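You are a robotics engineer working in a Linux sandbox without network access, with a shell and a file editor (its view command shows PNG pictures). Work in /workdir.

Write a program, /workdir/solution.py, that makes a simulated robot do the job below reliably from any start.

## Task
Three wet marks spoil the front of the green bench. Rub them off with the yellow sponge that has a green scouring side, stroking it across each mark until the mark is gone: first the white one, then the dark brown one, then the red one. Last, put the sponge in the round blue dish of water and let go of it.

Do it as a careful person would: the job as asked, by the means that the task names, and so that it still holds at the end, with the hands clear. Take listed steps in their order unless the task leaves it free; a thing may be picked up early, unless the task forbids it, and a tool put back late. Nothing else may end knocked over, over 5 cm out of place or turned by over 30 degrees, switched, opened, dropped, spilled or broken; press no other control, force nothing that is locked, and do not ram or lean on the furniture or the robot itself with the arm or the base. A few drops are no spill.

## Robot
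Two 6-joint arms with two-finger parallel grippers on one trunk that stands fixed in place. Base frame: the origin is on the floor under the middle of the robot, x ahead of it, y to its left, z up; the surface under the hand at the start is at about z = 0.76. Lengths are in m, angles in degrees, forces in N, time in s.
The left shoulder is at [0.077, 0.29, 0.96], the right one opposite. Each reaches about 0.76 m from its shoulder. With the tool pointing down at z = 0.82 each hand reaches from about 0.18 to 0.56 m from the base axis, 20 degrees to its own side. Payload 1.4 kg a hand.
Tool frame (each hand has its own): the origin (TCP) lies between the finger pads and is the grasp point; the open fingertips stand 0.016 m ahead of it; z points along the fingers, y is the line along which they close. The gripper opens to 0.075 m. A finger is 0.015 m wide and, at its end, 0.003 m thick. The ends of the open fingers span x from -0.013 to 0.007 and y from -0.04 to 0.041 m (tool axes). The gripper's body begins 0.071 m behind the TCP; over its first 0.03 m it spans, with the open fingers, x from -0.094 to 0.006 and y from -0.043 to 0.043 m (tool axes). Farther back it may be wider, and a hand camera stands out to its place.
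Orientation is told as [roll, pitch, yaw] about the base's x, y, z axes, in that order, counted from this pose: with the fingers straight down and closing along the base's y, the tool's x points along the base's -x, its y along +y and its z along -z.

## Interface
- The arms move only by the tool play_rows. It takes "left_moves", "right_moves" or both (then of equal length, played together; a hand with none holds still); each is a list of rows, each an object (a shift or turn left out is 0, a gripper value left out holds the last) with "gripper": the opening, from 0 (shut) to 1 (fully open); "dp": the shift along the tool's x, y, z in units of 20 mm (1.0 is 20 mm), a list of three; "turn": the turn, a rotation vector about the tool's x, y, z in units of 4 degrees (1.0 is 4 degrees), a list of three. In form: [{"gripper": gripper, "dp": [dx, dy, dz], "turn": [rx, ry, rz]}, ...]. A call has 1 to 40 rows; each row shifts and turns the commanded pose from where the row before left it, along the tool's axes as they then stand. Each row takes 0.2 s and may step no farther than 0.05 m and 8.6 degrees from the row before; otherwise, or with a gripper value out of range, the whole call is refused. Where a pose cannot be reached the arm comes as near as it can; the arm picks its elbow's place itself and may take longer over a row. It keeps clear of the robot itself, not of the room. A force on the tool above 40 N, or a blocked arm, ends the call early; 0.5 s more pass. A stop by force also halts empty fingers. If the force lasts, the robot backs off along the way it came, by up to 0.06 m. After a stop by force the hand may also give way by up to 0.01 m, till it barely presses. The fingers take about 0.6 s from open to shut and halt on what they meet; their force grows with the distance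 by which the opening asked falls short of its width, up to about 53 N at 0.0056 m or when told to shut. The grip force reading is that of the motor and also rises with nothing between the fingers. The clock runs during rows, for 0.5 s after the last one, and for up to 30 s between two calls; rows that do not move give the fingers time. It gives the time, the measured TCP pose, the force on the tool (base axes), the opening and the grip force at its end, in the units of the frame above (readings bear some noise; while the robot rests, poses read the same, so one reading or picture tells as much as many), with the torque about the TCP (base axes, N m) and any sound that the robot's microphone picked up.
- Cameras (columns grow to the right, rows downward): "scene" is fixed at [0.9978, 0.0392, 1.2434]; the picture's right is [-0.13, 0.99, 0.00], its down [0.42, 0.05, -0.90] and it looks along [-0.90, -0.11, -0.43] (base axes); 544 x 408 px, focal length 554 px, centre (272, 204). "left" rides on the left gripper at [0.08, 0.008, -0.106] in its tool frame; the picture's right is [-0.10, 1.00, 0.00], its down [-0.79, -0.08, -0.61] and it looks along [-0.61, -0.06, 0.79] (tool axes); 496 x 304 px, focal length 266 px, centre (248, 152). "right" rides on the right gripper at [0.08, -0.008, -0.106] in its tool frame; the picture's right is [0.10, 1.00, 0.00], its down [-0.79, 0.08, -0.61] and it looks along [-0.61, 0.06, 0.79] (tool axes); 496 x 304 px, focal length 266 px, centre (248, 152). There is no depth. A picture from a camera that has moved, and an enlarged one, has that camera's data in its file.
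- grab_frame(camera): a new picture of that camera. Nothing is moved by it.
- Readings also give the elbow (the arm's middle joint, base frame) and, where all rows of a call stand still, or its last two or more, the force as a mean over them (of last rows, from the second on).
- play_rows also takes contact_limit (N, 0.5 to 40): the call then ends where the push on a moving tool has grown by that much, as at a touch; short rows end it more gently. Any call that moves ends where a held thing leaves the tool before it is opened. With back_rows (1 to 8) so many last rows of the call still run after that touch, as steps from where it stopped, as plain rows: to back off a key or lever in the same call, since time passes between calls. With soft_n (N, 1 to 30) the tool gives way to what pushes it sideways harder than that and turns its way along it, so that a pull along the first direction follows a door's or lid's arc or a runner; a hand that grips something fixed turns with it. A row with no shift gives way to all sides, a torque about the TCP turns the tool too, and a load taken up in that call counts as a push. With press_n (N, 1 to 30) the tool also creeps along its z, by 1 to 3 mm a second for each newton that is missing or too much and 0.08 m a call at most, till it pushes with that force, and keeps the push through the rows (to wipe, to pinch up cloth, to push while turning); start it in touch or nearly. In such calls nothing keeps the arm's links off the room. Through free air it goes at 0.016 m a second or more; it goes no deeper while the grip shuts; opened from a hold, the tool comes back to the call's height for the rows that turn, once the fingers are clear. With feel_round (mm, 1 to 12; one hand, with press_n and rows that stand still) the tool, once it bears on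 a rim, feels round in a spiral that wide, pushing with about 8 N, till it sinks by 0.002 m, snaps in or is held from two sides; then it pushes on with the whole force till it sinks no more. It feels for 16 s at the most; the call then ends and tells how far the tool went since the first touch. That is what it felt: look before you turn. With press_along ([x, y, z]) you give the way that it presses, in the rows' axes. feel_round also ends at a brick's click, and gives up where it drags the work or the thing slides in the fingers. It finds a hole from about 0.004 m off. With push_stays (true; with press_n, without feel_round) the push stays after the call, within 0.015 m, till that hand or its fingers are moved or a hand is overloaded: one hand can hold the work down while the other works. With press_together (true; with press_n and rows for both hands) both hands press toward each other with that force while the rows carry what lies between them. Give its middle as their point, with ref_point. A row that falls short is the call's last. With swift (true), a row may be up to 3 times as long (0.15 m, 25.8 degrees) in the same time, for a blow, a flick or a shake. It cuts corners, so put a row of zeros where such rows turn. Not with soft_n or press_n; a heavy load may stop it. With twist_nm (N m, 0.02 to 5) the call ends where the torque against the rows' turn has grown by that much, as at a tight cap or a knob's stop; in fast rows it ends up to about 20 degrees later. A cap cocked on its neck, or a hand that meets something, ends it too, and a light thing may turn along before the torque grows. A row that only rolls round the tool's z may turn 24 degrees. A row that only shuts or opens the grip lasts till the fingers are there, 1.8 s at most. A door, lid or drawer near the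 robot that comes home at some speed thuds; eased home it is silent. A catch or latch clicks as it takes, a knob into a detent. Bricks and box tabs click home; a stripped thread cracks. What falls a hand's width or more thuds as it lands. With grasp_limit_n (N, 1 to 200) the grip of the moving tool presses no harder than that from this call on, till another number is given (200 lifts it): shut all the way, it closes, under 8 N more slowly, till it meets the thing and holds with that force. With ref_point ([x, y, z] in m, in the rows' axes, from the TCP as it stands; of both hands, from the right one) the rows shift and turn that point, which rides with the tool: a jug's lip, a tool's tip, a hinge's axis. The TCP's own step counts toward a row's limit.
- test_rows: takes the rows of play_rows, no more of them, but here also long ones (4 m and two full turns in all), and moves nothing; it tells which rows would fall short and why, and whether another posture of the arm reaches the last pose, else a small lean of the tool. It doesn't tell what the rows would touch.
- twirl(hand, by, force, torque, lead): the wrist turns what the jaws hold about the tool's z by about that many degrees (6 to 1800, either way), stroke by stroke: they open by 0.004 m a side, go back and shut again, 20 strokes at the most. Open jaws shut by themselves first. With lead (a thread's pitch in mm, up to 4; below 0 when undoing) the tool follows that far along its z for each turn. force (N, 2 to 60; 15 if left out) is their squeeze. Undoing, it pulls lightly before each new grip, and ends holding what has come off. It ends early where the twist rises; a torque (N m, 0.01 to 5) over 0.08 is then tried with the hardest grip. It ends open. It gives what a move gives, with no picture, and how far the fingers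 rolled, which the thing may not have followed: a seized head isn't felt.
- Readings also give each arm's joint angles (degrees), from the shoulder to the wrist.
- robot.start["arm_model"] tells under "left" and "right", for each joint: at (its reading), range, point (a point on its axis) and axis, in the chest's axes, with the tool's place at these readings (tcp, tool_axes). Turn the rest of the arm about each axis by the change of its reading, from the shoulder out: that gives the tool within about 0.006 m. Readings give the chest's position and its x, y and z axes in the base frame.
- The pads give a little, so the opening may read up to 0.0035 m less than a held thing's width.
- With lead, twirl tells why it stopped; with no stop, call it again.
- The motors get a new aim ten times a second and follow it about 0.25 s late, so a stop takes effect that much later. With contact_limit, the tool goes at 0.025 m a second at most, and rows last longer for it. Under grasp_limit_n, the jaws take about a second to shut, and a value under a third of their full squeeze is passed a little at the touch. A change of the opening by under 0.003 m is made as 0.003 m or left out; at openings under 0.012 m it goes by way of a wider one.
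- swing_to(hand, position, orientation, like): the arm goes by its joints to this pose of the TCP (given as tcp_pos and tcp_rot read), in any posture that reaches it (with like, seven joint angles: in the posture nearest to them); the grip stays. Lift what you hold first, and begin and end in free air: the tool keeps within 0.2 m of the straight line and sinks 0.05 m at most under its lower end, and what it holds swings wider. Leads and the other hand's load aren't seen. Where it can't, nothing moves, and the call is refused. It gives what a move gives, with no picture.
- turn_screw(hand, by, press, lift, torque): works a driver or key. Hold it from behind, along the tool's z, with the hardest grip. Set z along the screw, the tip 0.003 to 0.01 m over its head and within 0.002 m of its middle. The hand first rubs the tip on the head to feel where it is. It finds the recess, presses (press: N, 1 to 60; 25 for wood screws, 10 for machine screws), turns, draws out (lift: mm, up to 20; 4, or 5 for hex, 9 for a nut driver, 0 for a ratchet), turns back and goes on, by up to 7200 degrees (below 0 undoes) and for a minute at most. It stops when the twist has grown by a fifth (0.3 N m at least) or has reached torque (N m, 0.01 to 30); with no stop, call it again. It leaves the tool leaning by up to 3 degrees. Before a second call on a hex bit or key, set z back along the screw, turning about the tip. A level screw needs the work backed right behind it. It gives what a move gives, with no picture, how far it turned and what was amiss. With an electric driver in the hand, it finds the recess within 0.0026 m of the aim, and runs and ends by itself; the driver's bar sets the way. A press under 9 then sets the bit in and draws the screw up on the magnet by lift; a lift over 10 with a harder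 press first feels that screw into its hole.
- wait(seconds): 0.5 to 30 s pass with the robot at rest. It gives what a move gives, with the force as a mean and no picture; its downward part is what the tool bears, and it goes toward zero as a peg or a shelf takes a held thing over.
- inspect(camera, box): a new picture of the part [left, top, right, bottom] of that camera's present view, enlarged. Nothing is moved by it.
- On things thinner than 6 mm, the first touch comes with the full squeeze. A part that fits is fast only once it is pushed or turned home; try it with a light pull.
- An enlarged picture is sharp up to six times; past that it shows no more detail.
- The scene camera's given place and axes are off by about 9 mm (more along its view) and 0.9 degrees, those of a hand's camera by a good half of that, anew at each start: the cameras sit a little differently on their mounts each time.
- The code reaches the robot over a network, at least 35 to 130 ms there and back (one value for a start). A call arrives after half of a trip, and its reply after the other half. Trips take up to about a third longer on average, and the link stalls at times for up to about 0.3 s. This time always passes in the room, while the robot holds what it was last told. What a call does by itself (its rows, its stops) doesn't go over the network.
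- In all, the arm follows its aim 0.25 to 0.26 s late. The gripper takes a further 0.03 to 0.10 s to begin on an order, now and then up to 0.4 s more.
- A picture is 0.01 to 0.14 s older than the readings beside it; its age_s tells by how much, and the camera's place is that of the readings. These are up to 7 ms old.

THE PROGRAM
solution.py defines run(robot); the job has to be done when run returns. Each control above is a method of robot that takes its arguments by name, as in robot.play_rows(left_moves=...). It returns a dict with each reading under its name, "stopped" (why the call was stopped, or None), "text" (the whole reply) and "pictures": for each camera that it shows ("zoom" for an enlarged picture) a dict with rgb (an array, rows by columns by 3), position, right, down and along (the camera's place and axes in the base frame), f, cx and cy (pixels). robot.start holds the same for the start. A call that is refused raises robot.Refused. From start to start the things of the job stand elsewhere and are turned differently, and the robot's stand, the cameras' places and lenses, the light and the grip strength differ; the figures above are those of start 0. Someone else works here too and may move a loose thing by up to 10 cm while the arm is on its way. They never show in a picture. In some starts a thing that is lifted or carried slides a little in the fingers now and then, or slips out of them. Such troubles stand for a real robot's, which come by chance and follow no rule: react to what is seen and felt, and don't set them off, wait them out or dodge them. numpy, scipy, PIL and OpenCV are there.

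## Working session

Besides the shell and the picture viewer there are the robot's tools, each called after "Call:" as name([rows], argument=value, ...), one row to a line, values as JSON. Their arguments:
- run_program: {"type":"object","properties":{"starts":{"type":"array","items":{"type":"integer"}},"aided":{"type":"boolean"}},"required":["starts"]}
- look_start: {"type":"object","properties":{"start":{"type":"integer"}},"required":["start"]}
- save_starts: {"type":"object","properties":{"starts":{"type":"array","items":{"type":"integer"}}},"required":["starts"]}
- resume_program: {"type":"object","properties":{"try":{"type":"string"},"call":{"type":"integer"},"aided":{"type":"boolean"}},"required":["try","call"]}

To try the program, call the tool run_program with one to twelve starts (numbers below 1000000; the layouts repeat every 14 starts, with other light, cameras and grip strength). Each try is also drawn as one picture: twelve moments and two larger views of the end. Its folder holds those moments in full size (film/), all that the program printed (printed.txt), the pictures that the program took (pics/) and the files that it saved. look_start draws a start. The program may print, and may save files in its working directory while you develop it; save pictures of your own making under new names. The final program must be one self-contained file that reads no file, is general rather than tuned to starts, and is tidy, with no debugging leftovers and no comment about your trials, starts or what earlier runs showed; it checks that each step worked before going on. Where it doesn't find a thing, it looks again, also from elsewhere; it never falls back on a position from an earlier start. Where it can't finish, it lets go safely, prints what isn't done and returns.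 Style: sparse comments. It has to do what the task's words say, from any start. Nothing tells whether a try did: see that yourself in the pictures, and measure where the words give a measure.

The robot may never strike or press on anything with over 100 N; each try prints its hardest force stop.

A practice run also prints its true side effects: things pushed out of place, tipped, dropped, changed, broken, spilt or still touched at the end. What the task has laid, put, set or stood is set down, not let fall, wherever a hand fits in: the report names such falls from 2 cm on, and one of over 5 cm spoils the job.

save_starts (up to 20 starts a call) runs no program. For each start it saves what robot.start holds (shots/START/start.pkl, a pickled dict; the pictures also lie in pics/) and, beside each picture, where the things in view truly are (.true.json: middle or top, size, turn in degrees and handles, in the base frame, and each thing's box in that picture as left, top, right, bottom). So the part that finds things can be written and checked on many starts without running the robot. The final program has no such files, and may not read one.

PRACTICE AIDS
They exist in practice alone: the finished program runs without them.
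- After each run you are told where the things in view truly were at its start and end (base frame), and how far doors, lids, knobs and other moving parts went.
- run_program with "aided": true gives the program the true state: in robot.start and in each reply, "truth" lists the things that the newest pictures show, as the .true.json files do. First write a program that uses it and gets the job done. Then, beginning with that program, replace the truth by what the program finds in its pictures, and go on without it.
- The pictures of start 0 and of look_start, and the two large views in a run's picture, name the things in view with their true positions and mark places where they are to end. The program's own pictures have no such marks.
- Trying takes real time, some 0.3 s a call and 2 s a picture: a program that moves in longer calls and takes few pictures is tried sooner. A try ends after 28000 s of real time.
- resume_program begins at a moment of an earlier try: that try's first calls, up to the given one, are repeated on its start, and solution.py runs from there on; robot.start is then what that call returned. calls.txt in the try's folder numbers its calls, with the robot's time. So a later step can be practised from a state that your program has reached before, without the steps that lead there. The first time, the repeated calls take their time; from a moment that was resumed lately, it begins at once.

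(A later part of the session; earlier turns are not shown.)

View /tmp/pat.png

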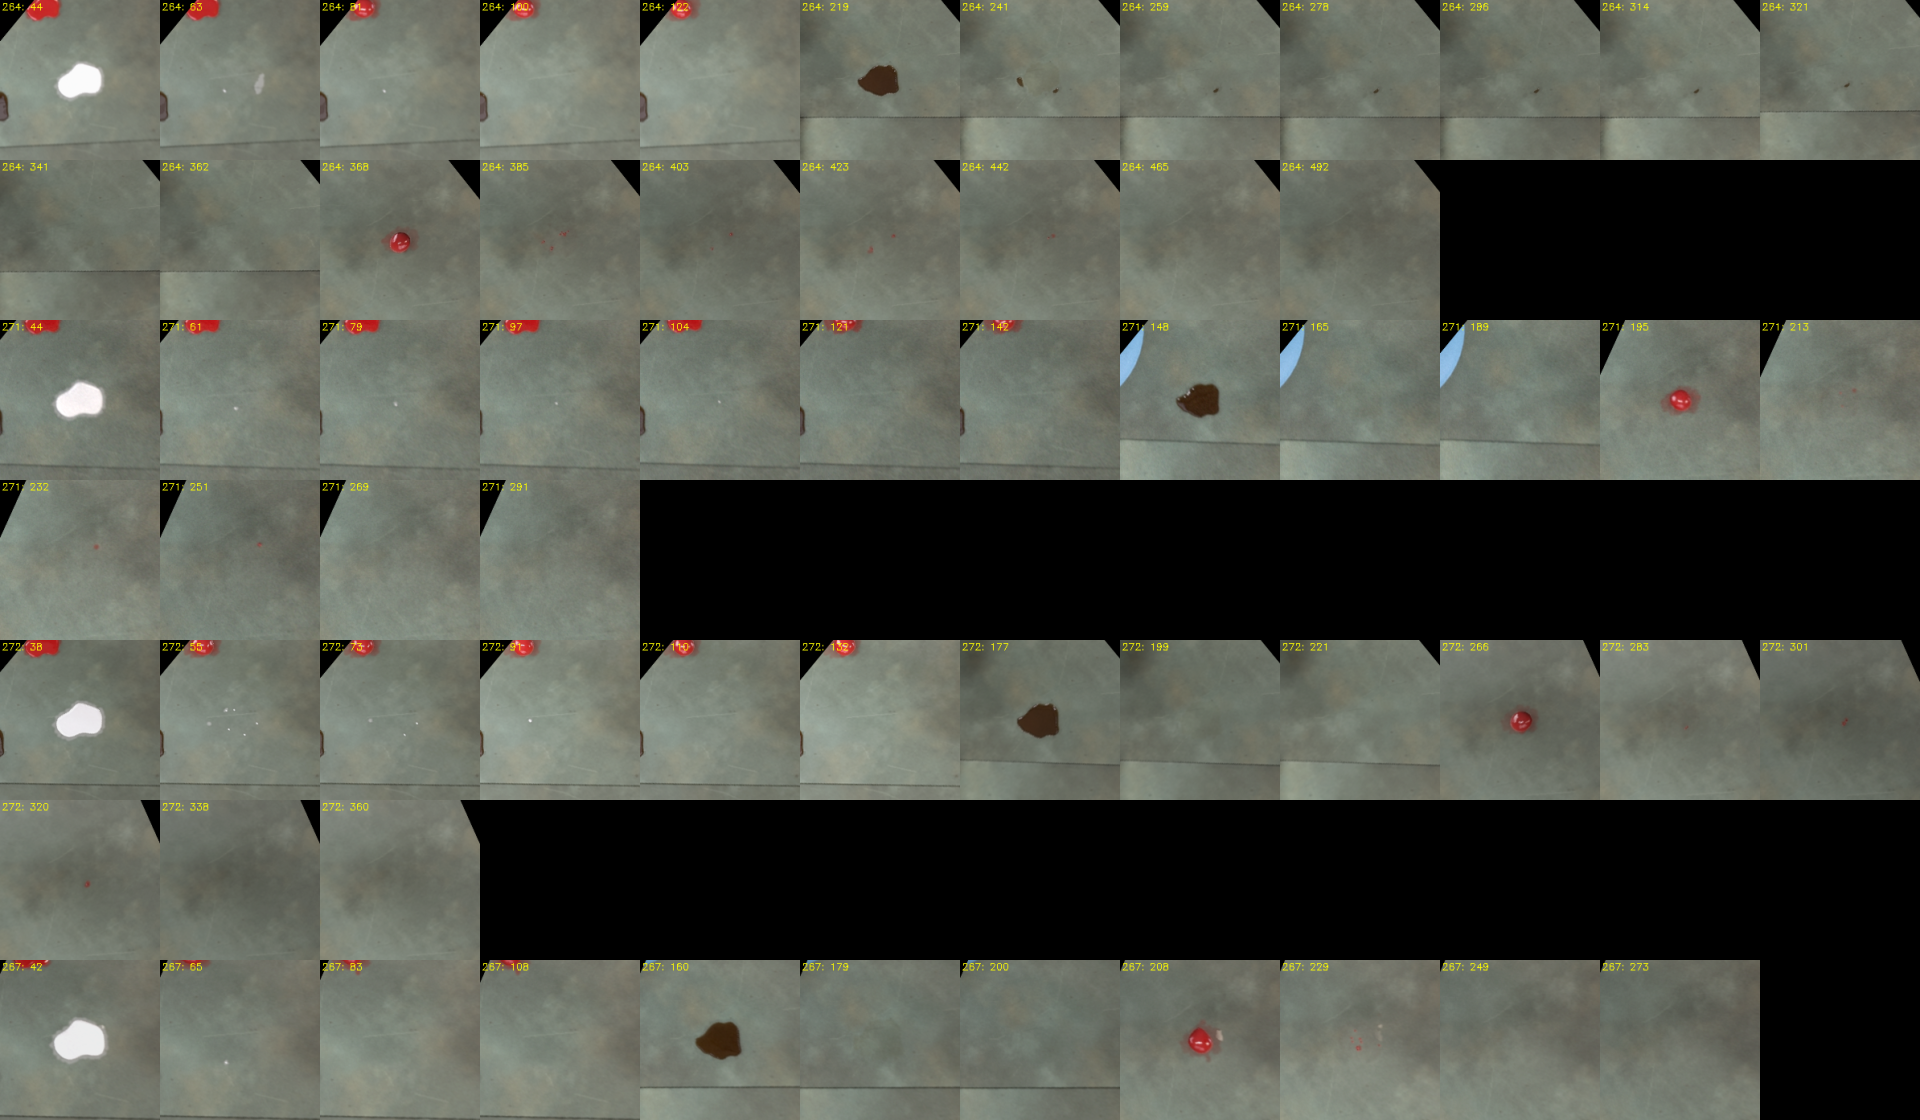

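```bash
cd /workdir; ls; wc -l src/*.py; cat build.py; cat src/a_head.py src/b_vision.py
```

```text
build.py
dev
final_v1.py
final_v2.py
final_v3.py
pics
runs
shots
solution.py
src
start0
  147 src/a_head.py
  417 src/b_vision.py
  187 src/c_arm.py
  630 src/d_job.py
   57 src/z_dev.py
 1438 total
import sys,re
final='--final' in sys.argv
parts=['a_head','b_vision','c_arm','d_job']+([] if final else ['z_dev'])
s=''
for n in parts:
    s=s.rstrip('\n')+('\n\n\n' if s else '')+open(f'/workdir/src/{n}.py').read().lstrip('\n')
if final: s=''.join(l for l in s.splitlines(True) if not l.rstrip().endswith('# dev'))
for f in [a for a in sys.argv[1:] if a.endswith('.py')]: s+='\n\n'+open(f).read()
compile(s,'solution.py','exec')
open('/workdir/solution.py','w').write(s.rstrip('\n')+'\n')
print(len(s.splitlines()),'lines')
"""Rub three wet marks off the bench with the sponge, then leave the sponge in the dish.

One hand holds the sponge, leaning outward for reach. The other hand's camera watches
from a fixed place, so sponge and target are compared in the same view.
"""
from contextlib import suppress
from itertools import product

import cv2
import numpy as np
from scipy.optimize import least_squares
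from scipy.spatial.transform import Rotation

BENCH_Z = 0.76
AREA = (0.18, 0.80, -0.52, 0.52)
BENCH_RGB = np.array([133.0, 139.0, 127.0])
ORDER = ("white", "brown", "red")
SPONGE = (0.0945, 0.0622, 0.031)
SCOURER = 0.0064
DISH_RIM, DISH_FOOT, DISH_HEIGHT = 0.087, 0.070, 0.054
EYE = np.array([0.08, 0.0, -0.106])
FINGERTIPS = np.array([[0.005, -0.04, 0.016], [0.005, 0.04, 0.016]])
GRIP_Z = BENCH_Z + 0.0265
SQUEEZE = 0.4
PRESS = 0.017
TILTS = (20, 30, 40)

# Balls (x, y, z, radius in the tool frame) round the parts of the hand that hang low
HAND = np.array([[0.087, 0, -0.115, 0.018], [0.04, 0, -0.1, 0.01], [-0.015, 0, -0.075, 0.025]])
# Camera place and the points it looks at, for the left hand; mirrored for the right
SURVEY = (((0.2, 0.22, 1.12), ((0.42, 0.17, BENCH_Z), (0.55, 0.03, BENCH_Z))),
          ((0.33, 0.2, 1.15), ((0.5, 0.3, BENCH_Z), (0.65, 0.12, BENCH_Z), (0.42, 0.0, BENCH_Z))),
          ((0.2, 0.38, 1.1), ((0.35, 0.3, BENCH_Z), (0.6, 0.35, BENCH_Z), (0.5, 0.05, BENCH_Z))))
# Places of the watching camera: back from, aside of and above what it watches
WATCH_FROM = ((0.16, 0.27, 0.35), (0.08, 0.3, 0.33), (0.0, 0.31, 0.33), (0.26, 0.25, 0.3))
# Stages of the grasp: ahead of and above the sponge's middle
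APPROACH = ((-0.1, 0.09), (-0.08, 0.05), (-0.073, 0.016), (-0.04, 0.013), (0.0, 0.011))
# Paths of the sponge, ahead and left of a spot. Its wide end comes down on the spot, since
# the pinched middle would push drops aside.
TO_AND_FRO = ((0.02, 0), (-0.03, 0), (0.028, 0), (-0.03, 0), (0.02, 0))
ALL_OVER = ((0.02, 0), (-0.028, 0), (-0.028, 0.02), (0.028, 0.02), (0.028, -0.02), (-0.028, -0.02),
            (-0.028, 0), (0.02, 0))
# First guess at how far the command must lead the hand in strokes ahead, left, back and right
LEADS = np.array([[-0.004, 0, 0.005, 0, 2, 0], [-0.014, 0.015, 0, 3, 5, 0],
                  [-0.028, 0, -0.003, 0, 7, 0], [-0.014, -0.015, 0, -3, 5, 0]])
TOOL_DOWN = np.diag([-1.0, 1.0, -1.0])


class Trouble(Exception):
    """A step went wrong and may be tried again."""


# ---------------------------------------------------------------- geometry

def turn(roll=0.0, pitch=0.0, yaw=0.0):
    return Rotation.from_euler("xyz", [roll, pitch, yaw], degrees=True).as_matrix()


def angles(matrix):
    return Rotation.from_matrix(matrix).as_euler("xyz", degrees=True)


def stance(place, z, heading, tilt):
    """A tool pose as [x, y, z, roll, pitch, yaw], leaning outward by tilt."""
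    return np.array([place[0], place[1], z, 0.0, -tilt, heading])


def tool_axes(pose):
    return turn(*pose[3:]) @ TOOL_DOWN


def shifted(pose, ahead=0.0, left=0.0, up=0.0):
    return pose + np.r_[turn(yaw=pose[5]) @ [ahead, left, up], 0, 0, 0]


def bearing(v):
    return np.degrees(np.arctan2(v[1], v[0]))


def wrap(angle, period=360):
    return (angle + period / 2) % period - period / 2


def apart(a, b):
    return np.linalg.norm(np.asarray(a)[..., :2] - np.asarray(b)[..., :2], axis=-1)


def at_height(p, z):
    return np.array([p[0], p[1], z])


def project(pic, points):
    d = np.asarray(points, float) - pic["position"]
    depth = np.maximum(d @ pic["along"], 1e-3)
    return np.stack([pic["cx"] + pic["f"] * (d @ pic["right"]) / depth,
                     pic["cy"] + pic["f"] * (d @ pic["down"]) / depth], -1)


def ray(pic, uv):
    return pic["along"] + ((uv[0] - pic["cx"]) * pic["right"]
                           + (uv[1] - pic["cy"]) * pic["down"]) / pic["f"]


def on_level(origin, direction, z):
    return origin + direction * (z - origin[2]) / min(direction[2], -1e-3)


def in_area(p):
    return AREA[0] < p[0] < AREA[1] and AREA[2] < p[1] < AREA[3]


def overlap(a, b):
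    return (a & b).sum() / max(1, (a | b).sum())


def rounded_slab(low, high, low_edge, high_edge, corner=0.0078):
    points = []
    for z, edge, inward in ((low, low_edge, 1), (high, high_edge, -1)):
        for b in np.radians([0, 45, 90]):
            radius = corner - edge * (1 - np.sin(b))
            for k, (sx, sy) in enumerate(((1, 1), (-1, 1), (-1, -1), (1, -1))):
                for a in np.radians([0, 30, 60, 90]) + k * np.pi / 2:
                    points.append([sx * (SPONGE[0] / 2 - corner) + radius * np.cos(a),
                                   sy * (SPONGE[1] / 2 - corner) + radius * np.sin(a),
                                   z + inward * edge * (1 - np.cos(b))])
    return np.array(points)


def pinched(slab):
    """The two convex halves of a slab that is squeezed in its middle."""
    end = slab[slab[:, 0] > 0]
    half = np.r_[end, end * [0.55, 0.9, 1], end * [0, 0.5, 1]]
    return half, half * [-1, 1, 1]


def circle(radius, z=0.0, n=48):
    a = np.linspace(0, 2 * np.pi, n, endpoint=False)
    return np.c_[radius * np.cos(a), radius * np.sin(a), np.full(n, z)]


SEAM = SPONGE[2] / 2 - SCOURER
WHOLE = rounded_slab(-SPONGE[2] / 2, SPONGE[2] / 2, 0.0035, 0.001)
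GREEN_PART = rounded_slab(SEAM, SPONGE[2] / 2, 0.0001, 0.001)
YELLOW_PART = rounded_slab(-SPONGE[2] / 2, SEAM, 0.0035, 0.0001)
DISH = np.r_[circle(DISH_RIM), circle(DISH_FOOT, -DISH_HEIGHT)]


# ---------------------------------------------------------------- vision

def morph(mask, operation, size):
    kernel = np.ones((size, size), np.uint8)
    return cv2.morphologyEx(mask.astype(np.uint8), operation, kernel) > 0


def grow(mask, size):
    return morph(mask, cv2.MORPH_DILATE, size)


def tidy(mask, size):
    return morph(morph(mask, cv2.MORPH_CLOSE, 3), cv2.MORPH_OPEN, size)


def blobs(mask, least):
    n, labels, stats, _ = cv2.connectedComponentsWithStats(mask.astype(np.uint8))
    order = 1 + np.argsort(-stats[1:, cv2.CC_STAT_AREA])
    return [labels == k for k in order[:40] if stats[k, cv2.CC_STAT_AREA] >= least]


def middle(mask):
    return np.array([columns.mean(), rows.mean()]) + 0.5


def at_border(mask):
    return mask[[0, -1]].any() or mask[:, [0, -1]].any()


def filled_hull(uv, shape):
    drawn = np.zeros(shape, np.uint8)
    cv2.fillConvexPoly(drawn, cv2.convexHull(uv.clip(-5000, 5000).astype(np.int32)), 1)
    return drawn > 0


class Balance:
    """Takes out a camera's colour cast, going by the bench in its first pictures."""

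    def __init__(self):
        self.samples = []

    def learn(self, pic):
        x, y = np.mgrid[0.36:0.64:0.005, -0.35:0.35:0.005].reshape(2, -1)
        uv = project(pic, np.c_[x, y, np.full(x.size, BENCH_Z)])
        u, v = uv[((uv >= 0) & (uv < pic["rgb"].shape[1::-1])).all(1)].astype(int).T
        if len(u) > 500:
            log = np.log(cv2.blur(pic["rgb"], (5, 5))[v, u] + 1.0)
            log = log[log[:, 1] > np.percentile(log[:, 1], 70) - 0.45]
            hue = log - log[:, 1:2]
            usual = np.argsort(np.abs(hue - np.median(hue, 0)).max(1))[:2 * len(hue) // 3]
            self.samples.append(np.median(hue[usual], 0) + np.median(log[usual, 1]))

    def __call__(self, pic):
        if len(self.samples) < 2:
            self.learn(pic)
        gain = BENCH_RGB / np.exp(np.mean(self.samples, 0)) if self.samples else np.ones(3)
        return {**pic, "rgb": np.minimum(pic["rgb"] * gain, 255 * min(1, *gain)).astype(np.uint8)}


class Colours:
    """Log colour ratios of a picture, which hardly change with the light."""

    def __init__(self, pic):
        self.log = np.log(cv2.GaussianBlur(pic["rgb"].astype(np.float32), (0, 0), 0.8) + 6)
        r, g, b = np.moveaxis(self.log, 2, 0)
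        top = self.log.max(2)
        self.greenness = g - (r + b) / 2
        self.greenish = (g - r > 0.03) & (g - b > 0.03)
        overexposed = r > r.max() - 0.06
        self.yellow = (np.minimum(r, g) - b > 0.45 - 0.25 * overexposed) & (g - r < 0.1) & (r - g < 0.29)
        self.green = (self.greenness > 0.23) & (g - r >= 0.1) & (g - b > 0.1)
        self.blue = (b - r > 0.2) & (3 * b - 2 * g - r > 0.27) & (g - r > 0.1)
        grey = (top < np.log(100)) & (top - self.log.min(2) < 0.2) & (self.greenness < 0.015)
        self.metal = morph(grey, cv2.MORPH_OPEN, 5)


def contour(mask, keep):
    """Up to about 120 points on the border of a mask, where keep is set."""
    found = cv2.findContours(mask.astype(np.uint8), cv2.RETR_EXTERNAL, cv2.CHAIN_APPROX_NONE)[0]
    if not found:
        return np.zeros((0, 2)), 0.0
    border = np.concatenate(found)[:, 0]
    inner = np.zeros_like(keep)
    inner[2:-2, 2:-2] = keep[2:-2, 2:-2]
    free = inner[border[:, 1], border[:, 0]]
    return border[free][::max(1, len(border) // 120)] + 0.5, free.mean()


def outside(pic, solid, points):
    """Pixel distance of border points from the outline of a convex solid."""
    uv = project(pic, solid)
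    hull = uv[cv2.convexHull(uv.astype(np.float32), returnPoints=False)[:, 0]]
    edge = np.roll(hull, -1, 0) - hull
    normal = edge[:, ::-1] * [1, -1] / (np.linalg.norm(edge, axis=1)[:, None] + 1e-9)
    return (points @ normal.T - (hull * normal).sum(1)).max(1) + 0.45


def sponge_mask(pic, colours):
    """Pixels of the sponge: yellow beside deep green, plus the paler sheen of its top."""
    c, parts = colours, []
    for blob in blobs(tidy(c.yellow | c.green, 3), 120):
        score = min(2 * (blob & c.yellow).sum(), 4 * (blob & c.green).sum())
        place = on_level(pic["position"], ray(pic, middle(blob)), BENCH_Z + 0.02)
        if score > 15 and in_area(place):
            parts.append((score, blob, place))
    if not parts:
        return None
    place = max(parts, key=lambda part: part[0])[2]
    seed = np.any([blob for _, blob, p in parts if apart(p, place) < 0.11], 0)
    distance = cv2.distanceTransform((~seed).astype(np.uint8), cv2.DIST_L2, 3) / np.sqrt(seed.sum())
    around = c.greenness[(distance > 0.05) & (distance < 1) & ~c.metal]
    base = np.percentile(around, 45) if around.size else 0.05
    top = (c.greenness > base + 0.05) & c.greenish & (distance < 1.5) & ~c.yellow
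    core = c.greenness[morph(top, cv2.MORPH_ERODE, 5)]
    if core.size:
        top &= c.greenness > base + 0.5 * (np.percentile(core, 30) - base)
    parts = [b for b in blobs(tidy(c.yellow | top, 5), 20) if (b & seed).any()]
    return np.any(parts, 0) if parts else None


class Sponge:
    """Pose of the sponge in one picture; axes has its length as x and the bench normal as z."""
    LIES = {"flat": (0, 2), "flipped": (180, 2), "edge": (90, 1)}

    def __init__(self, pic, colours, mask, lie, guess, known_axes=None):
        c = colours
        self.lie = lie
        roll, standing = self.LIES[lie]
        self.level = BENCH_Z + SPONGE[standing] / 2
        clear = ~grow(c.metal & ~mask, 9)
        by_yellow = grow(c.yellow & mask, 3)
        outline, self.seen = contour(mask, clear if known_axes is None else clear & by_yellow)
        seam, _ = contour(morph(mask & ~c.yellow, cv2.MORPH_OPEN, 3), clear & by_yellow)
        prior = np.eye(3) if known_axes is None else known_axes
        slack = [0.04, 0.04, 1e3] if known_axes is None else [0.003] * 3

        def misfit(v):
            body = Rotation.from_rotvec(v[3:]).as_matrix() @ start @ turn(roll)
            green_side = (pic["position"] - v[:3]) @ body[:, 2] > SEAM
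            near = GREEN_PART if green_side else YELLOW_PART
            return np.r_[outside(pic, WHOLE @ body.T + v[:3], outline),
                         outside(pic, near @ body.T + v[:3], seam),
                         v[3:] / slack, (v[2] - self.level) / 0.02]

        start = prior @ turn(yaw=guess[1])
        fit = least_squares(misfit, np.r_[guess[0], 0, 0, 0], loss="soft_l1",
                            x_scale=[0.01] * 3 + [0.1] * 3, max_nfev=40)
        self.centre = fit.x[:3]
        self.axes = Rotation.from_rotvec(fit.x[3:]).as_matrix() @ start
        self.yaw = bearing(self.axes[:, 0])
        self.place = on_level(pic["position"], self.centre - pic["position"], self.level)
        drawn = project(pic, WHOLE @ (self.axes @ turn(roll)).T + self.centre)
        shown = filled_hull(drawn, mask.shape) & ~c.metal
        self.match = overlap(shown, mask)
        self.cost = fit.cost / max(len(outline), 1) + 5 * (1 - self.match)
        self.sound = (len(outline) > 20 and abs(self.centre[2] - self.level) < 0.07
                      and self.axes[2, 2] > np.cos(np.radians(18)))


def find_sponge(pic):
    colours = Colours(pic)
    mask = sponge_mask(pic, colours)
    if mask is None:
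        return None
    place = on_level(pic["position"], ray(pic, middle(mask)), BENCH_Z + 0.02)
    fits = []
    for lie in Sponge.LIES:
        yaws = range(0, 360 if lie == "edge" else 180, 45)
        fits += [Sponge(pic, colours, mask, lie, (place, yaw)) for yaw in yaws]
        best = min((f for f in fits if f.sound), key=lambda f: f.cost, default=None)
        if best and best.match > 0.9 and best.cost < 0.8:
            break
    return best if best and best.match > 0.65 and best.seen > 0.45 else None


def find_held_sponge(pic, lie, heading, near):
    """Middle of the pinched sponge, which is held at the height of the point near."""
    c = Colours(pic)

    def lifted(uv):
        return on_level(pic["position"], ray(pic, uv), near[2])

    parts = [b for b in blobs(tidy(c.yellow, 3), 60)
             if apart(lifted(middle(b)), near) < 0.13 and (grow(b, 9) & c.green).any()]
    if not parts:
        return None
    yellow, axes = np.any(parts, 0), turn(Sponge.LIES[lie][0], 0, heading)
    evidence = np.pad(np.where(yellow, 1, np.where(c.metal, 0, -0.5)).astype(np.float32), 60)
    place = lifted(middle(yellow))
    for _ in range(3):
        band, cover = (np.any([filled_hull(project(pic, half @ axes.T + place), yellow.shape)
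                               for half in pinched(part)], 0) for part in (YELLOW_PART, GREEN_PART))
        if lie == "flat":
            band &= ~cover
        scores = cv2.matchTemplate(evidence, band.astype(np.float32), cv2.TM_CCORR)
        place = lifted(project(pic, place) + cv2.minMaxLoc(scores)[3] - 60)
    dev("held fit", place, near, round(scores.max() / max(1, band.sum()), 2))  # dev
    return place if scores.max() > 0.2 * band.sum() else None


def find_dish(pic):
    """Middle of the dish's rim."""
    c, level = Colours(pic), BENCH_Z + DISH_HEIGHT
    clear = ~grow(c.metal | c.yellow | c.green, 9)
    parts = blobs(tidy(c.blue, 3), 200)[:6]
    places = [on_level(pic["position"], ray(pic, middle(p)), level - 0.02) for p in parts]
    for guess in filter(in_area, places[:3]):
        mask = np.any([p for p, q in zip(parts, places) if apart(q, guess) < 0.14], 0)
        within = morph(filled_hull(np.argwhere(mask)[:, ::-1], mask.shape), cv2.MORPH_ERODE, 7)
        outline, _ = contour(mask, clear & ~within)
        if len(outline) < 20:
            continue

        def misfit(v):
            solid = DISH @ Rotation.from_rotvec([v[3], v[4], 0]).as_matrix().T + v[:3]
            return np.r_[outside(pic, solid, outline), v[3:] / 0.03, (v[2] - level) / 0.02]

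        fit = least_squares(misfit, np.r_[guess[:2], level, 0, 0], loss="soft_l1", x_scale=0.01)
        sectors = {int(bearing(uv) // 30) for uv in outline - project(pic, fit.x[:3])}
        if np.median(np.abs(fit.fun)) < 1.5 and abs(fit.x[2] - level) < 0.06 and len(sectors) > 6:
            return on_level(pic["position"], fit.x[:3] - pic["position"], level)
    return None


def lies_in_dish(pic, dish):
    """Whether the sponge, dark with water, shows inside the rim and nowhere else."""
    c = Colours(pic)
    inside = filled_hull(project(pic, dish + circle(DISH_RIM - 0.005)), c.blue.shape)
    wet = inside & morph(c.log[..., 1] - c.log[..., 2] > -0.01, cv2.MORPH_OPEN, 5)
    dry = sponge_mask(pic, c)
    dev("in dish", wet.sum() / inside.sum(), None if dry is None else (dry & ~inside).sum() / inside.sum())  # dev
    return wet.sum() > 0.12 * inside.sum() and (dry is None or (dry & ~inside).sum() < 0.03 * inside.sum())


class Patch:
    """A picture redrawn as the bench from above, in log colours."""

    def __init__(self, pic, area, cell):
        self.cell = cell
        x, y = np.meshgrid(np.arange(area[0], area[1], cell), np.arange(area[2], area[3], cell),
                           indexing="ij")
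        self.points = np.stack([x, y, np.full_like(x, BENCH_Z)], -1)
        self.uv = (project(pic, self.points) - 0.5).clip(-10, 5000).astype(np.float32)
        c = Colours(pic)
        things = np.zeros_like(c.metal)
        for blob in filter(at_border, blobs(grow(c.metal, 5), 100)):
            things |= blob
        for blob in blobs(tidy(c.blue, 5), 200):
            things |= filled_hull(np.argwhere(blob)[:, ::-1], blob.shape)
        sponge = sponge_mask(pic, c)
        if sponge is not None:
            things |= grow(sponge, 5)
        self.log = self.redraw(c.log)
        self.overexposed = self.log.min(2) > c.log.max() - 0.03
        self.free = self.redraw((~things).astype(np.float32)) > 0.99
        self.bench = self.free & (self.redraw(c.greenness) > 0)

    def redraw(self, image):
        return cv2.remap(image, self.uv[..., 0], self.uv[..., 1], cv2.INTER_LINEAR)

    def contrast(self, reach=0.1):
        """Log colour against the median of the bench around."""
        if self.bench.sum() < 50:
            return np.zeros_like(self.log)
        size = int(reach / self.cell) | 1
        weight = cv2.blur(self.bench.astype(np.float32), (size, size))[..., None]
        mean = cv2.blur(self.log * self.bench[..., None], (size, size))
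        mean = (mean + 1e-3 * np.median(self.log[self.bench], 0)) / (weight + 1e-3)
        filled = np.where(self.bench[..., None], self.log, mean)
        ground = cv2.medianBlur(((filled - 3) * 98).clip(0, 255).astype(np.uint8), size)
        return self.log - ((ground + 0.5) / 98 + 3).astype(np.float32)


def find_marks(pic):
    """List of (colour, place, whole) for the wet marks that a picture shows."""
    patch = Patch(pic, AREA, 0.002)
    patch.log[patch.overexposed] += 0.12
    d = patch.contrast()
    redder = d[..., 0] - d[..., 1]
    odd = patch.free & ((d.min(2) > 0.22) | (redder > 0.3) | ((redder > 0.11) & (d[..., 1] < -0.1)))
    marks = []
    for blob in blobs(tidy(odd, 5), 60):
        place = patch.points[blob].mean(0)
        ring = grow(blob, 15) & ~grow(blob, 7) & patch.free
        if ring.sum() < 80 or patch.bench[ring].mean() < 0.7:
            continue
        ground = np.median(patch.log[ring], 0)
        tint = np.median(patch.log[blob], 0) - ground
        alike = tidy(patch.free & ((patch.log - ground) @ tint > 0.55 * tint @ tint), 3)
        labels = cv2.connectedComponents(alike.astype(np.uint8))[1]
        spread = blob | (alike & np.isin(labels, labels[blob]))
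        if apart(patch.points[spread], place).max() > 0.06 or at_border(spread):
            continue
        r, g, b = tint
        reddest = np.median(patch.log[blob & (redder >= np.percentile(redder[blob], 75))], 0) - ground
        if reddest[0] - reddest[1] > 0.35 and reddest[0] > 0.05:
            colour = "red"
        elif min(r, g, b) > 0.2 and np.percentile(d[..., 1][grow(blob, 5)], 4) > -0.25:
            colour = "white"
        elif r - g > 0.1 and g < 0.1:
            colour = "brown"
        else:
            continue
        marks.append((colour, place, patch.free[grow(blob, 5)].mean() > 0.97))
    return marks


def tinted(contrast, limit):
    """Where the bench is paler, redder or yellower; shadows and seams are only darker."""
    r, g, b = np.moveaxis(cv2.GaussianBlur(contrast, (0, 0), 1.0), 2, 0)
    return (r + g + b > 3 * limit) | (r - g > 0.6 * limit) | (r - b > 1.2 * limit)


def specks(contrast):
    """Tiny pale drops."""
    fine, coarse = (cv2.GaussianBlur(contrast.mean(2), (0, 0), sigma) for sigma in (0.6, 3.0))
    return grow(fine - np.maximum(coarse, 0) > 0.13, 3)


class Stain:
    """Follows what is left of a mark through patches that were all taken from one view."""

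    def __init__(self, patch, place, others, untouched):
        distance = apart(patch.points, place)
        self.first = self.now = patch.contrast(0.06)
        self.unknown = distance < (0.045 if untouched else 0.065)
        fixtures = grow((tinted(self.first, 0.16) | specks(1.3 * self.first)) & ~self.unknown, 7)
        self.zone = (distance < 0.095) & ~fixtures & ~grow(~patch.free, 7)
        for other in others:
            self.zone &= apart(patch.points, other) > 0.045

    def remains(self, patch, rubbed):
        """The largest spot that is left, or None, and whether the last rubbing made a change."""
        before, self.now = self.now, patch.contrast(0.06)
        zone = self.zone & ~grow(~patch.free, 7)
        if zone[self.unknown].sum() < 0.6 * self.zone[self.unknown].sum():
            raise Trouble("the mark is hidden")
        changed = tinted(before - self.now, 0.055) | tinted(self.now - before, 0.055)
        changed = zone & morph(changed, cv2.MORPH_OPEN, 2)
        new = tinted(self.now - self.first, 0.1) & tinted(self.now, 0.07)
        left = zone & (np.where(self.unknown, tinted(self.now, 0.15), new) | specks(self.now))
        strong = zone & tinted(self.now, 0.2)
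        self.blot = morph(strong, cv2.MORPH_OPEN, 5).sum() > 40
        # What is faint and stays the same when it is rubbed belongs to the bench
        if not self.blot:
            self.zone &= ~grow(left & ~grow(changed | strong, 7) & (apart(patch.points, rubbed) < 0.03), 3)
        spots = blobs(left & self.zone, 4)
        dev("remains", [(s.sum(), patch.points[s].mean(0)[:2] - rubbed[:2]) for s in spots[:4]], changed.sum(), self.blot)  # dev
        return patch.points[spots[0]].mean(0) if spots else None, bool(blobs(changed, 40))


def still_between_fingers(first, second):
    """Whether the strip between the fingers stayed as it was in two pictures of a rising hand."""
    a, b = (np.diff(cv2.GaussianBlur(Colours(pic).log[:170, 215:280].mean(1), (1, 0), 0, sigmaY=2), axis=0)
            for pic in (first, second))
    alike = max((a * np.roll(b, rows, 0)).sum() for rows in range(-7, 8))
    dev("left behind", alike / np.linalg.norm(a) / np.linalg.norm(b))  # dev
    return alike > 0.5 * np.linalg.norm(a) * np.linalg.norm(b)


def find_fingertips(pic):
    c, tips = Colours(pic), []
    for left, right in ((125, 225), (275, 375)):
        value = c.log[85:175, left:right].max(2)
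        dark, light = np.percentile(value[60:], 15), np.median(value[:30])
        finger = (value < dark + 0.6 * (light - dark)) & (c.greenness[85:175, left:right] < 0.05)
        found = blobs(morph(finger, cv2.MORPH_OPEN, 3), 200)
        if not found:
            return None
        top = np.nonzero(found[0].any(1))[0][0]
        end = found[0][top:top + 6]
        if not 5 < top < 65 or end.sum() > 70:
            return None
        tips.append([left + middle(end)[0], 85 + top])
    return np.array(tips)


def sightings(pic):
    """List of (name, place, weight) for all that a picture shows of the job."""
    found = [(colour, place, 1.0 if whole else 0.5) for colour, place, whole in find_marks(pic)]
    sponge, dish = find_sponge(pic), find_dish(pic)
    if sponge:
        found.append(("sponge", sponge.place, 1.0))
    if dish is not None:
        found.append(("dish", dish, 1.0))
    return found


def locate(views):
    """Places that the views agree on, allowing each camera to be turned from where it is read."""
    places, kept = {}, []
    for name in ORDER + ("sponge", "dish"):
        seen = [(k, p, w) for k, (_, _, found) in enumerate(views) for n, p, w in found if n == name]
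        groups = [[s for s in seen if apart(s[1], p) < 0.08] for _, p, _ in seen]
        best = max(groups, key=lambda group: sum(s[2] for s in group), default=[])
        if sum(s[2] for s in best) >= 2:
            kept += [(len(places), *s) for s in best]
            places[name] = np.median([s[1] for s in best], 0)
    if not places:
        return {}
    thing, view, point, weight = map(np.array, zip(*kept))
    eye = np.array([v[0]["position"] for v in views])[view]
    slack = np.array([[v[1]] for v in views])

    def unit(v):
        return v / np.linalg.norm(v, axis=1)[:, None]

    def misfit(v):
        twists, flat = v[:3 * len(views)].reshape(-1, 3), v[3 * len(views):].reshape(-1, 2)
        turned = Rotation.from_rotvec(twists[view]).apply(unit(point - eye))
        error = turned - unit(np.c_[flat[thing], point[:, 2]] - eye)
        return np.r_[(error * weight[:, None]).ravel() / 0.015, (twists / slack).ravel()]

    start = np.r_[np.zeros(3 * len(views)), np.ravel([p[:2] for p in places.values()])]
    flat = least_squares(misfit, start, loss="soft_l1").x[3 * len(views):].reshape(-1, 2)
    return {name: at_height(p, BENCH_Z) for name, p in zip(places, flat)}
```

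```bash
cd /workdir; cat src/c_arm.py
```

```text
# ---------------------------------------------------------------- arms

class Arm:
    JOINTS = [0, 1, 3, 4, 5, 6]

    def __init__(self, robot, side):
        self.robot, self.side, self.sign = robot, side, 1 if side == "left" else -1
        model, chest = robot.start["arm_model"][side], np.array(robot.start["chest position"])
        self.at = np.radians(model["at"])[self.JOINTS]
        self.low, self.high = np.radians(model["range"])[self.JOINTS].T
        self.pivots = np.array(model["point"])[self.JOINTS] + chest
        self.hinges = np.array(model["axis"])[self.JOINTS]
        self.hinges /= np.linalg.norm(self.hinges, axis=1)[:, None]
        self.tcp = np.array(model["tcp"]) + chest
        self.tool = Rotation.from_matrix(np.array(model["tool_axes"]).T).as_matrix()
        self.base = self.pivots[0]
        self.note(robot.start)
        self.command = self.pose.copy()
        self.tips, self.balance = [], Balance()
        self.bias = np.zeros(3)
        self.tilt, self.askew, self.floor = 0, np.zeros(2), GRIP_Z
        self.held_at, self.held_view = self.pose[:3], None
        self.leads = LEADS.copy()
        self.offsets, self.failed_grasps = {}, []

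    def note(self, reply):
        self.pose = np.r_[reply[self.side + "_tcp_pos"], reply[self.side + "_tcp_rot"]]
        self.width = reply[self.side + "_grip_width"]
        self.squeeze = reply[self.side + "_finger_force"]
        self.force = reply[self.side + "_force"]
        self.stopped = reply.get("stopped")

    def outward(self, place):
        return bearing(np.asarray(place)[:2] - self.base[:2])

    def reaches(self, pose, spare=0.0):
        """Whether the joints allow this pose, moved outward by spare."""
        goal = pose[:3] + turn(yaw=self.outward(pose)) @ [spare, 0, 0]
        goal_axes, q, before = tool_axes(pose), self.at.copy(), np.inf
        for count in range(60):
            rotation, shift, pivots, hinges = np.eye(3), np.zeros(3), [], []
            steps = Rotation.from_rotvec(self.hinges * (q - self.at)[:, None]).as_matrix()
            for pivot, hinge, step in zip(self.pivots, self.hinges, steps):
                pivots.append(rotation @ pivot + shift)
                hinges.append(rotation @ hinge)
                shift, rotation = pivots[-1] - rotation @ step @ pivot, rotation @ step
            tcp = rotation @ self.tcp + shift
            twist = Rotation.from_matrix(goal_axes @ (rotation @ self.tool).T).as_rotvec()
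            error = np.r_[goal - tcp, 0.2 * twist]
            size = np.linalg.norm(error)
            if size < 0.001 or (count > 12 and size > 0.97 * before):
                break
            jacobian = np.vstack([np.cross(hinges, tcp - pivots).T, 0.2 * np.transpose(hinges)])
            dq = np.linalg.solve(jacobian.T @ jacobian + 3e-4 * np.eye(6), jacobian.T @ error)
            q = np.clip(q + dq * min(1, 0.4 / np.abs(dq).max()), self.low + 0.06, self.high - 0.06)
            before = size
        return size < 0.001

    def spare(self, pose, enough=0.05):
        """How much farther out the arm could hold this pose; below zero if it can't."""
        if self.reaches(pose, enough):
            return enough if self.reaches(pose) else -0.1
        low, high = -0.11, enough
        for _ in range(5):
            half = (low + high) / 2
            low, high = (half, high) if self.reaches(pose, half) else (low, half)
        return low

    def within_reach(self, pose):
        """This pose, drawn in as far as the arm needs."""
        if self.reaches(pose, 0.012):
            return pose
        inward = self.spare(pose, 0.012) - 0.012
        nearer = pose + np.r_[turn(yaw=self.outward(pose)) @ [inward, 0, 0], 0, 0, 0]
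        return nearer if self.reaches(nearer) else pose

    def holding(self, pose):
        """This pose with the height and lean at which the held sponge lies flat on the bench."""
        return np.r_[pose[:2], self.floor, pose[3:5] + self.askew, pose[5]]

    def play(self, rows):
        """Play rows; gives the reason if they did not all run as asked."""
        reply = self.robot.play_rows(**{self.side + "_moves": rows})
        self.note(reply)
        dev_reply(self, reply)  # dev
        return self.stopped or ("out of reach" if "out of reach" in reply["text"] else None)

    def move(self, goal, step=0.035, rest=0):
        """Move the commanded pose straight to the goal and tell whether it got there."""
        for _ in range(3):
            change, lag, rows = goal - self.command, self.pose - self.command, []
            n = min(36, int(max(np.linalg.norm(change[:3]) / step, np.abs(change[3:]).sum() / 8)) + 1)
            for k in range(n):
                axes, following = (tool_axes(self.command + change * j / n) for j in (k, k + 1))
                twist = Rotation.from_matrix(axes.T @ following).as_rotvec()
                rows.append({"dp": (axes.T @ change[:3] / n / 0.02).tolist(),
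                             "turn": (np.degrees(twist) / 4).tolist()})
            reason = self.play(rows + [{}] * rest)
            if reason is None:
                self.command = goal.copy()
                return True
            self.command = self.pose - lag if reason == "out of reach" else self.pose.copy()
            # The soft sponge can set off the loss alarm while it is still held
            if "left the tool" not in reason or not self.holds():
                break
        return False

    def settle(self, goal, within=0.002, step=0.012, tries=4):
        """Bring the measured pose to the goal, against sag and friction."""
        for attempt in range(tries):
            error = goal - self.pose
            if np.abs(error[:3]).max() < within and np.abs(error[3:]).max() < 1.5:
                break
            if not self.move(self.command + error * (0.8 if attempt else 1), step=step):
                if self.stopped or np.abs(goal - self.pose)[:3].max() > 0.015:
                    raise Trouble(f"the {self.side} hand could not get there")
                break

    def travel(self, goal, height):
        """Go to the goal, crossing over at no less than this height."""
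        way = [goal]
        if apart(self.command, goal) > 0.03 or abs(goal[5] - self.command[5]) > 15:
            way = [np.r_[p[:2], height, p[3:]] for p in (self.command, goal) if p[2] < height - 0.01] + way
        # Near full stretch the arm sways unless it goes slowly
        easy = all(self.reaches(p, 0.035) for p in (self.command, goal))
        step, rest = (0.035, 1) if easy else (0.015, 3)
        arrived = all(self.move(self.within_reach(p), step, rest * (p is goal)) for p in way)
        if np.abs(self.pose - self.command)[:3].max() > 0.025:
            self.command = self.pose.copy()
        return arrived

    def park(self):
        place = stance((0.24, self.sign * 0.38), 1.03, self.sign * 15, 10)
        if np.abs(place - self.command).max() > 1e-6:
            self.travel(place, 0.92)

    def grip(self, opening):
        for _ in range(2):
            if not self.play([{"gripper": opening}, {}, {}]):
                break
            self.command = self.pose.copy()

    def holds(self):
        return self.squeeze > 2.5 and 0.02 < self.width < 0.06

    def tighten(self):
        """Shut a slack grip again; tells whether the sponge is still in it."""
        for _ in range(2):
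            if not self.holds():
                self.grip(SQUEEZE)
        return self.holds()

    def viewpoint(self, target, eye):
        """The pose that shows the target from the eye's place, clear of the fingers."""
        line = target - eye
        tilt = np.degrees(np.arctan2(np.hypot(*line[:2]), -line[2])) - 20
        pose = stance(eye, eye[2], bearing(line), tilt)
        pose[:3] -= tool_axes(pose) @ EYE
        return pose

    def look(self, target, eye):
        self.travel(self.viewpoint(target, eye), 0.92)
        return self.picture()

    def sponge_in_view(self):
        colours = Colours(self.picture())
        return morph(colours.yellow | colours.green, cv2.MORPH_OPEN, 5)[:200, 100:400]

    def picture(self, box=None):
        """A picture whose camera place is corrected by where it shows the fingertips."""
        if box is None:
            reply = self.robot.grab_frame(camera=self.side)
        else:
            reply = self.robot.inspect(camera=self.side, box=box)
        pic, axes = self.balance(reply["pictures"]["zoom" if box else self.side]), tool_axes(self.pose)
        tips = find_fingertips(pic) if box is None and self.width > 0.073 else None
        if tips is not None:
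            points = self.pose[:3] + FINGERTIPS @ axes.T
            fit = least_squares(lambda v: (project(pic, points - axes @ v) - tips).ravel(), [0, 0, 0])
            if np.abs(fit.x).max() < 0.015:
                self.tips.append(fit.x)
        if self.tips:
            pic["position"] = pic["position"] + axes @ np.median(self.tips, 0)
        dev_picture(self, reply, pic)  # dev
        return pic
```

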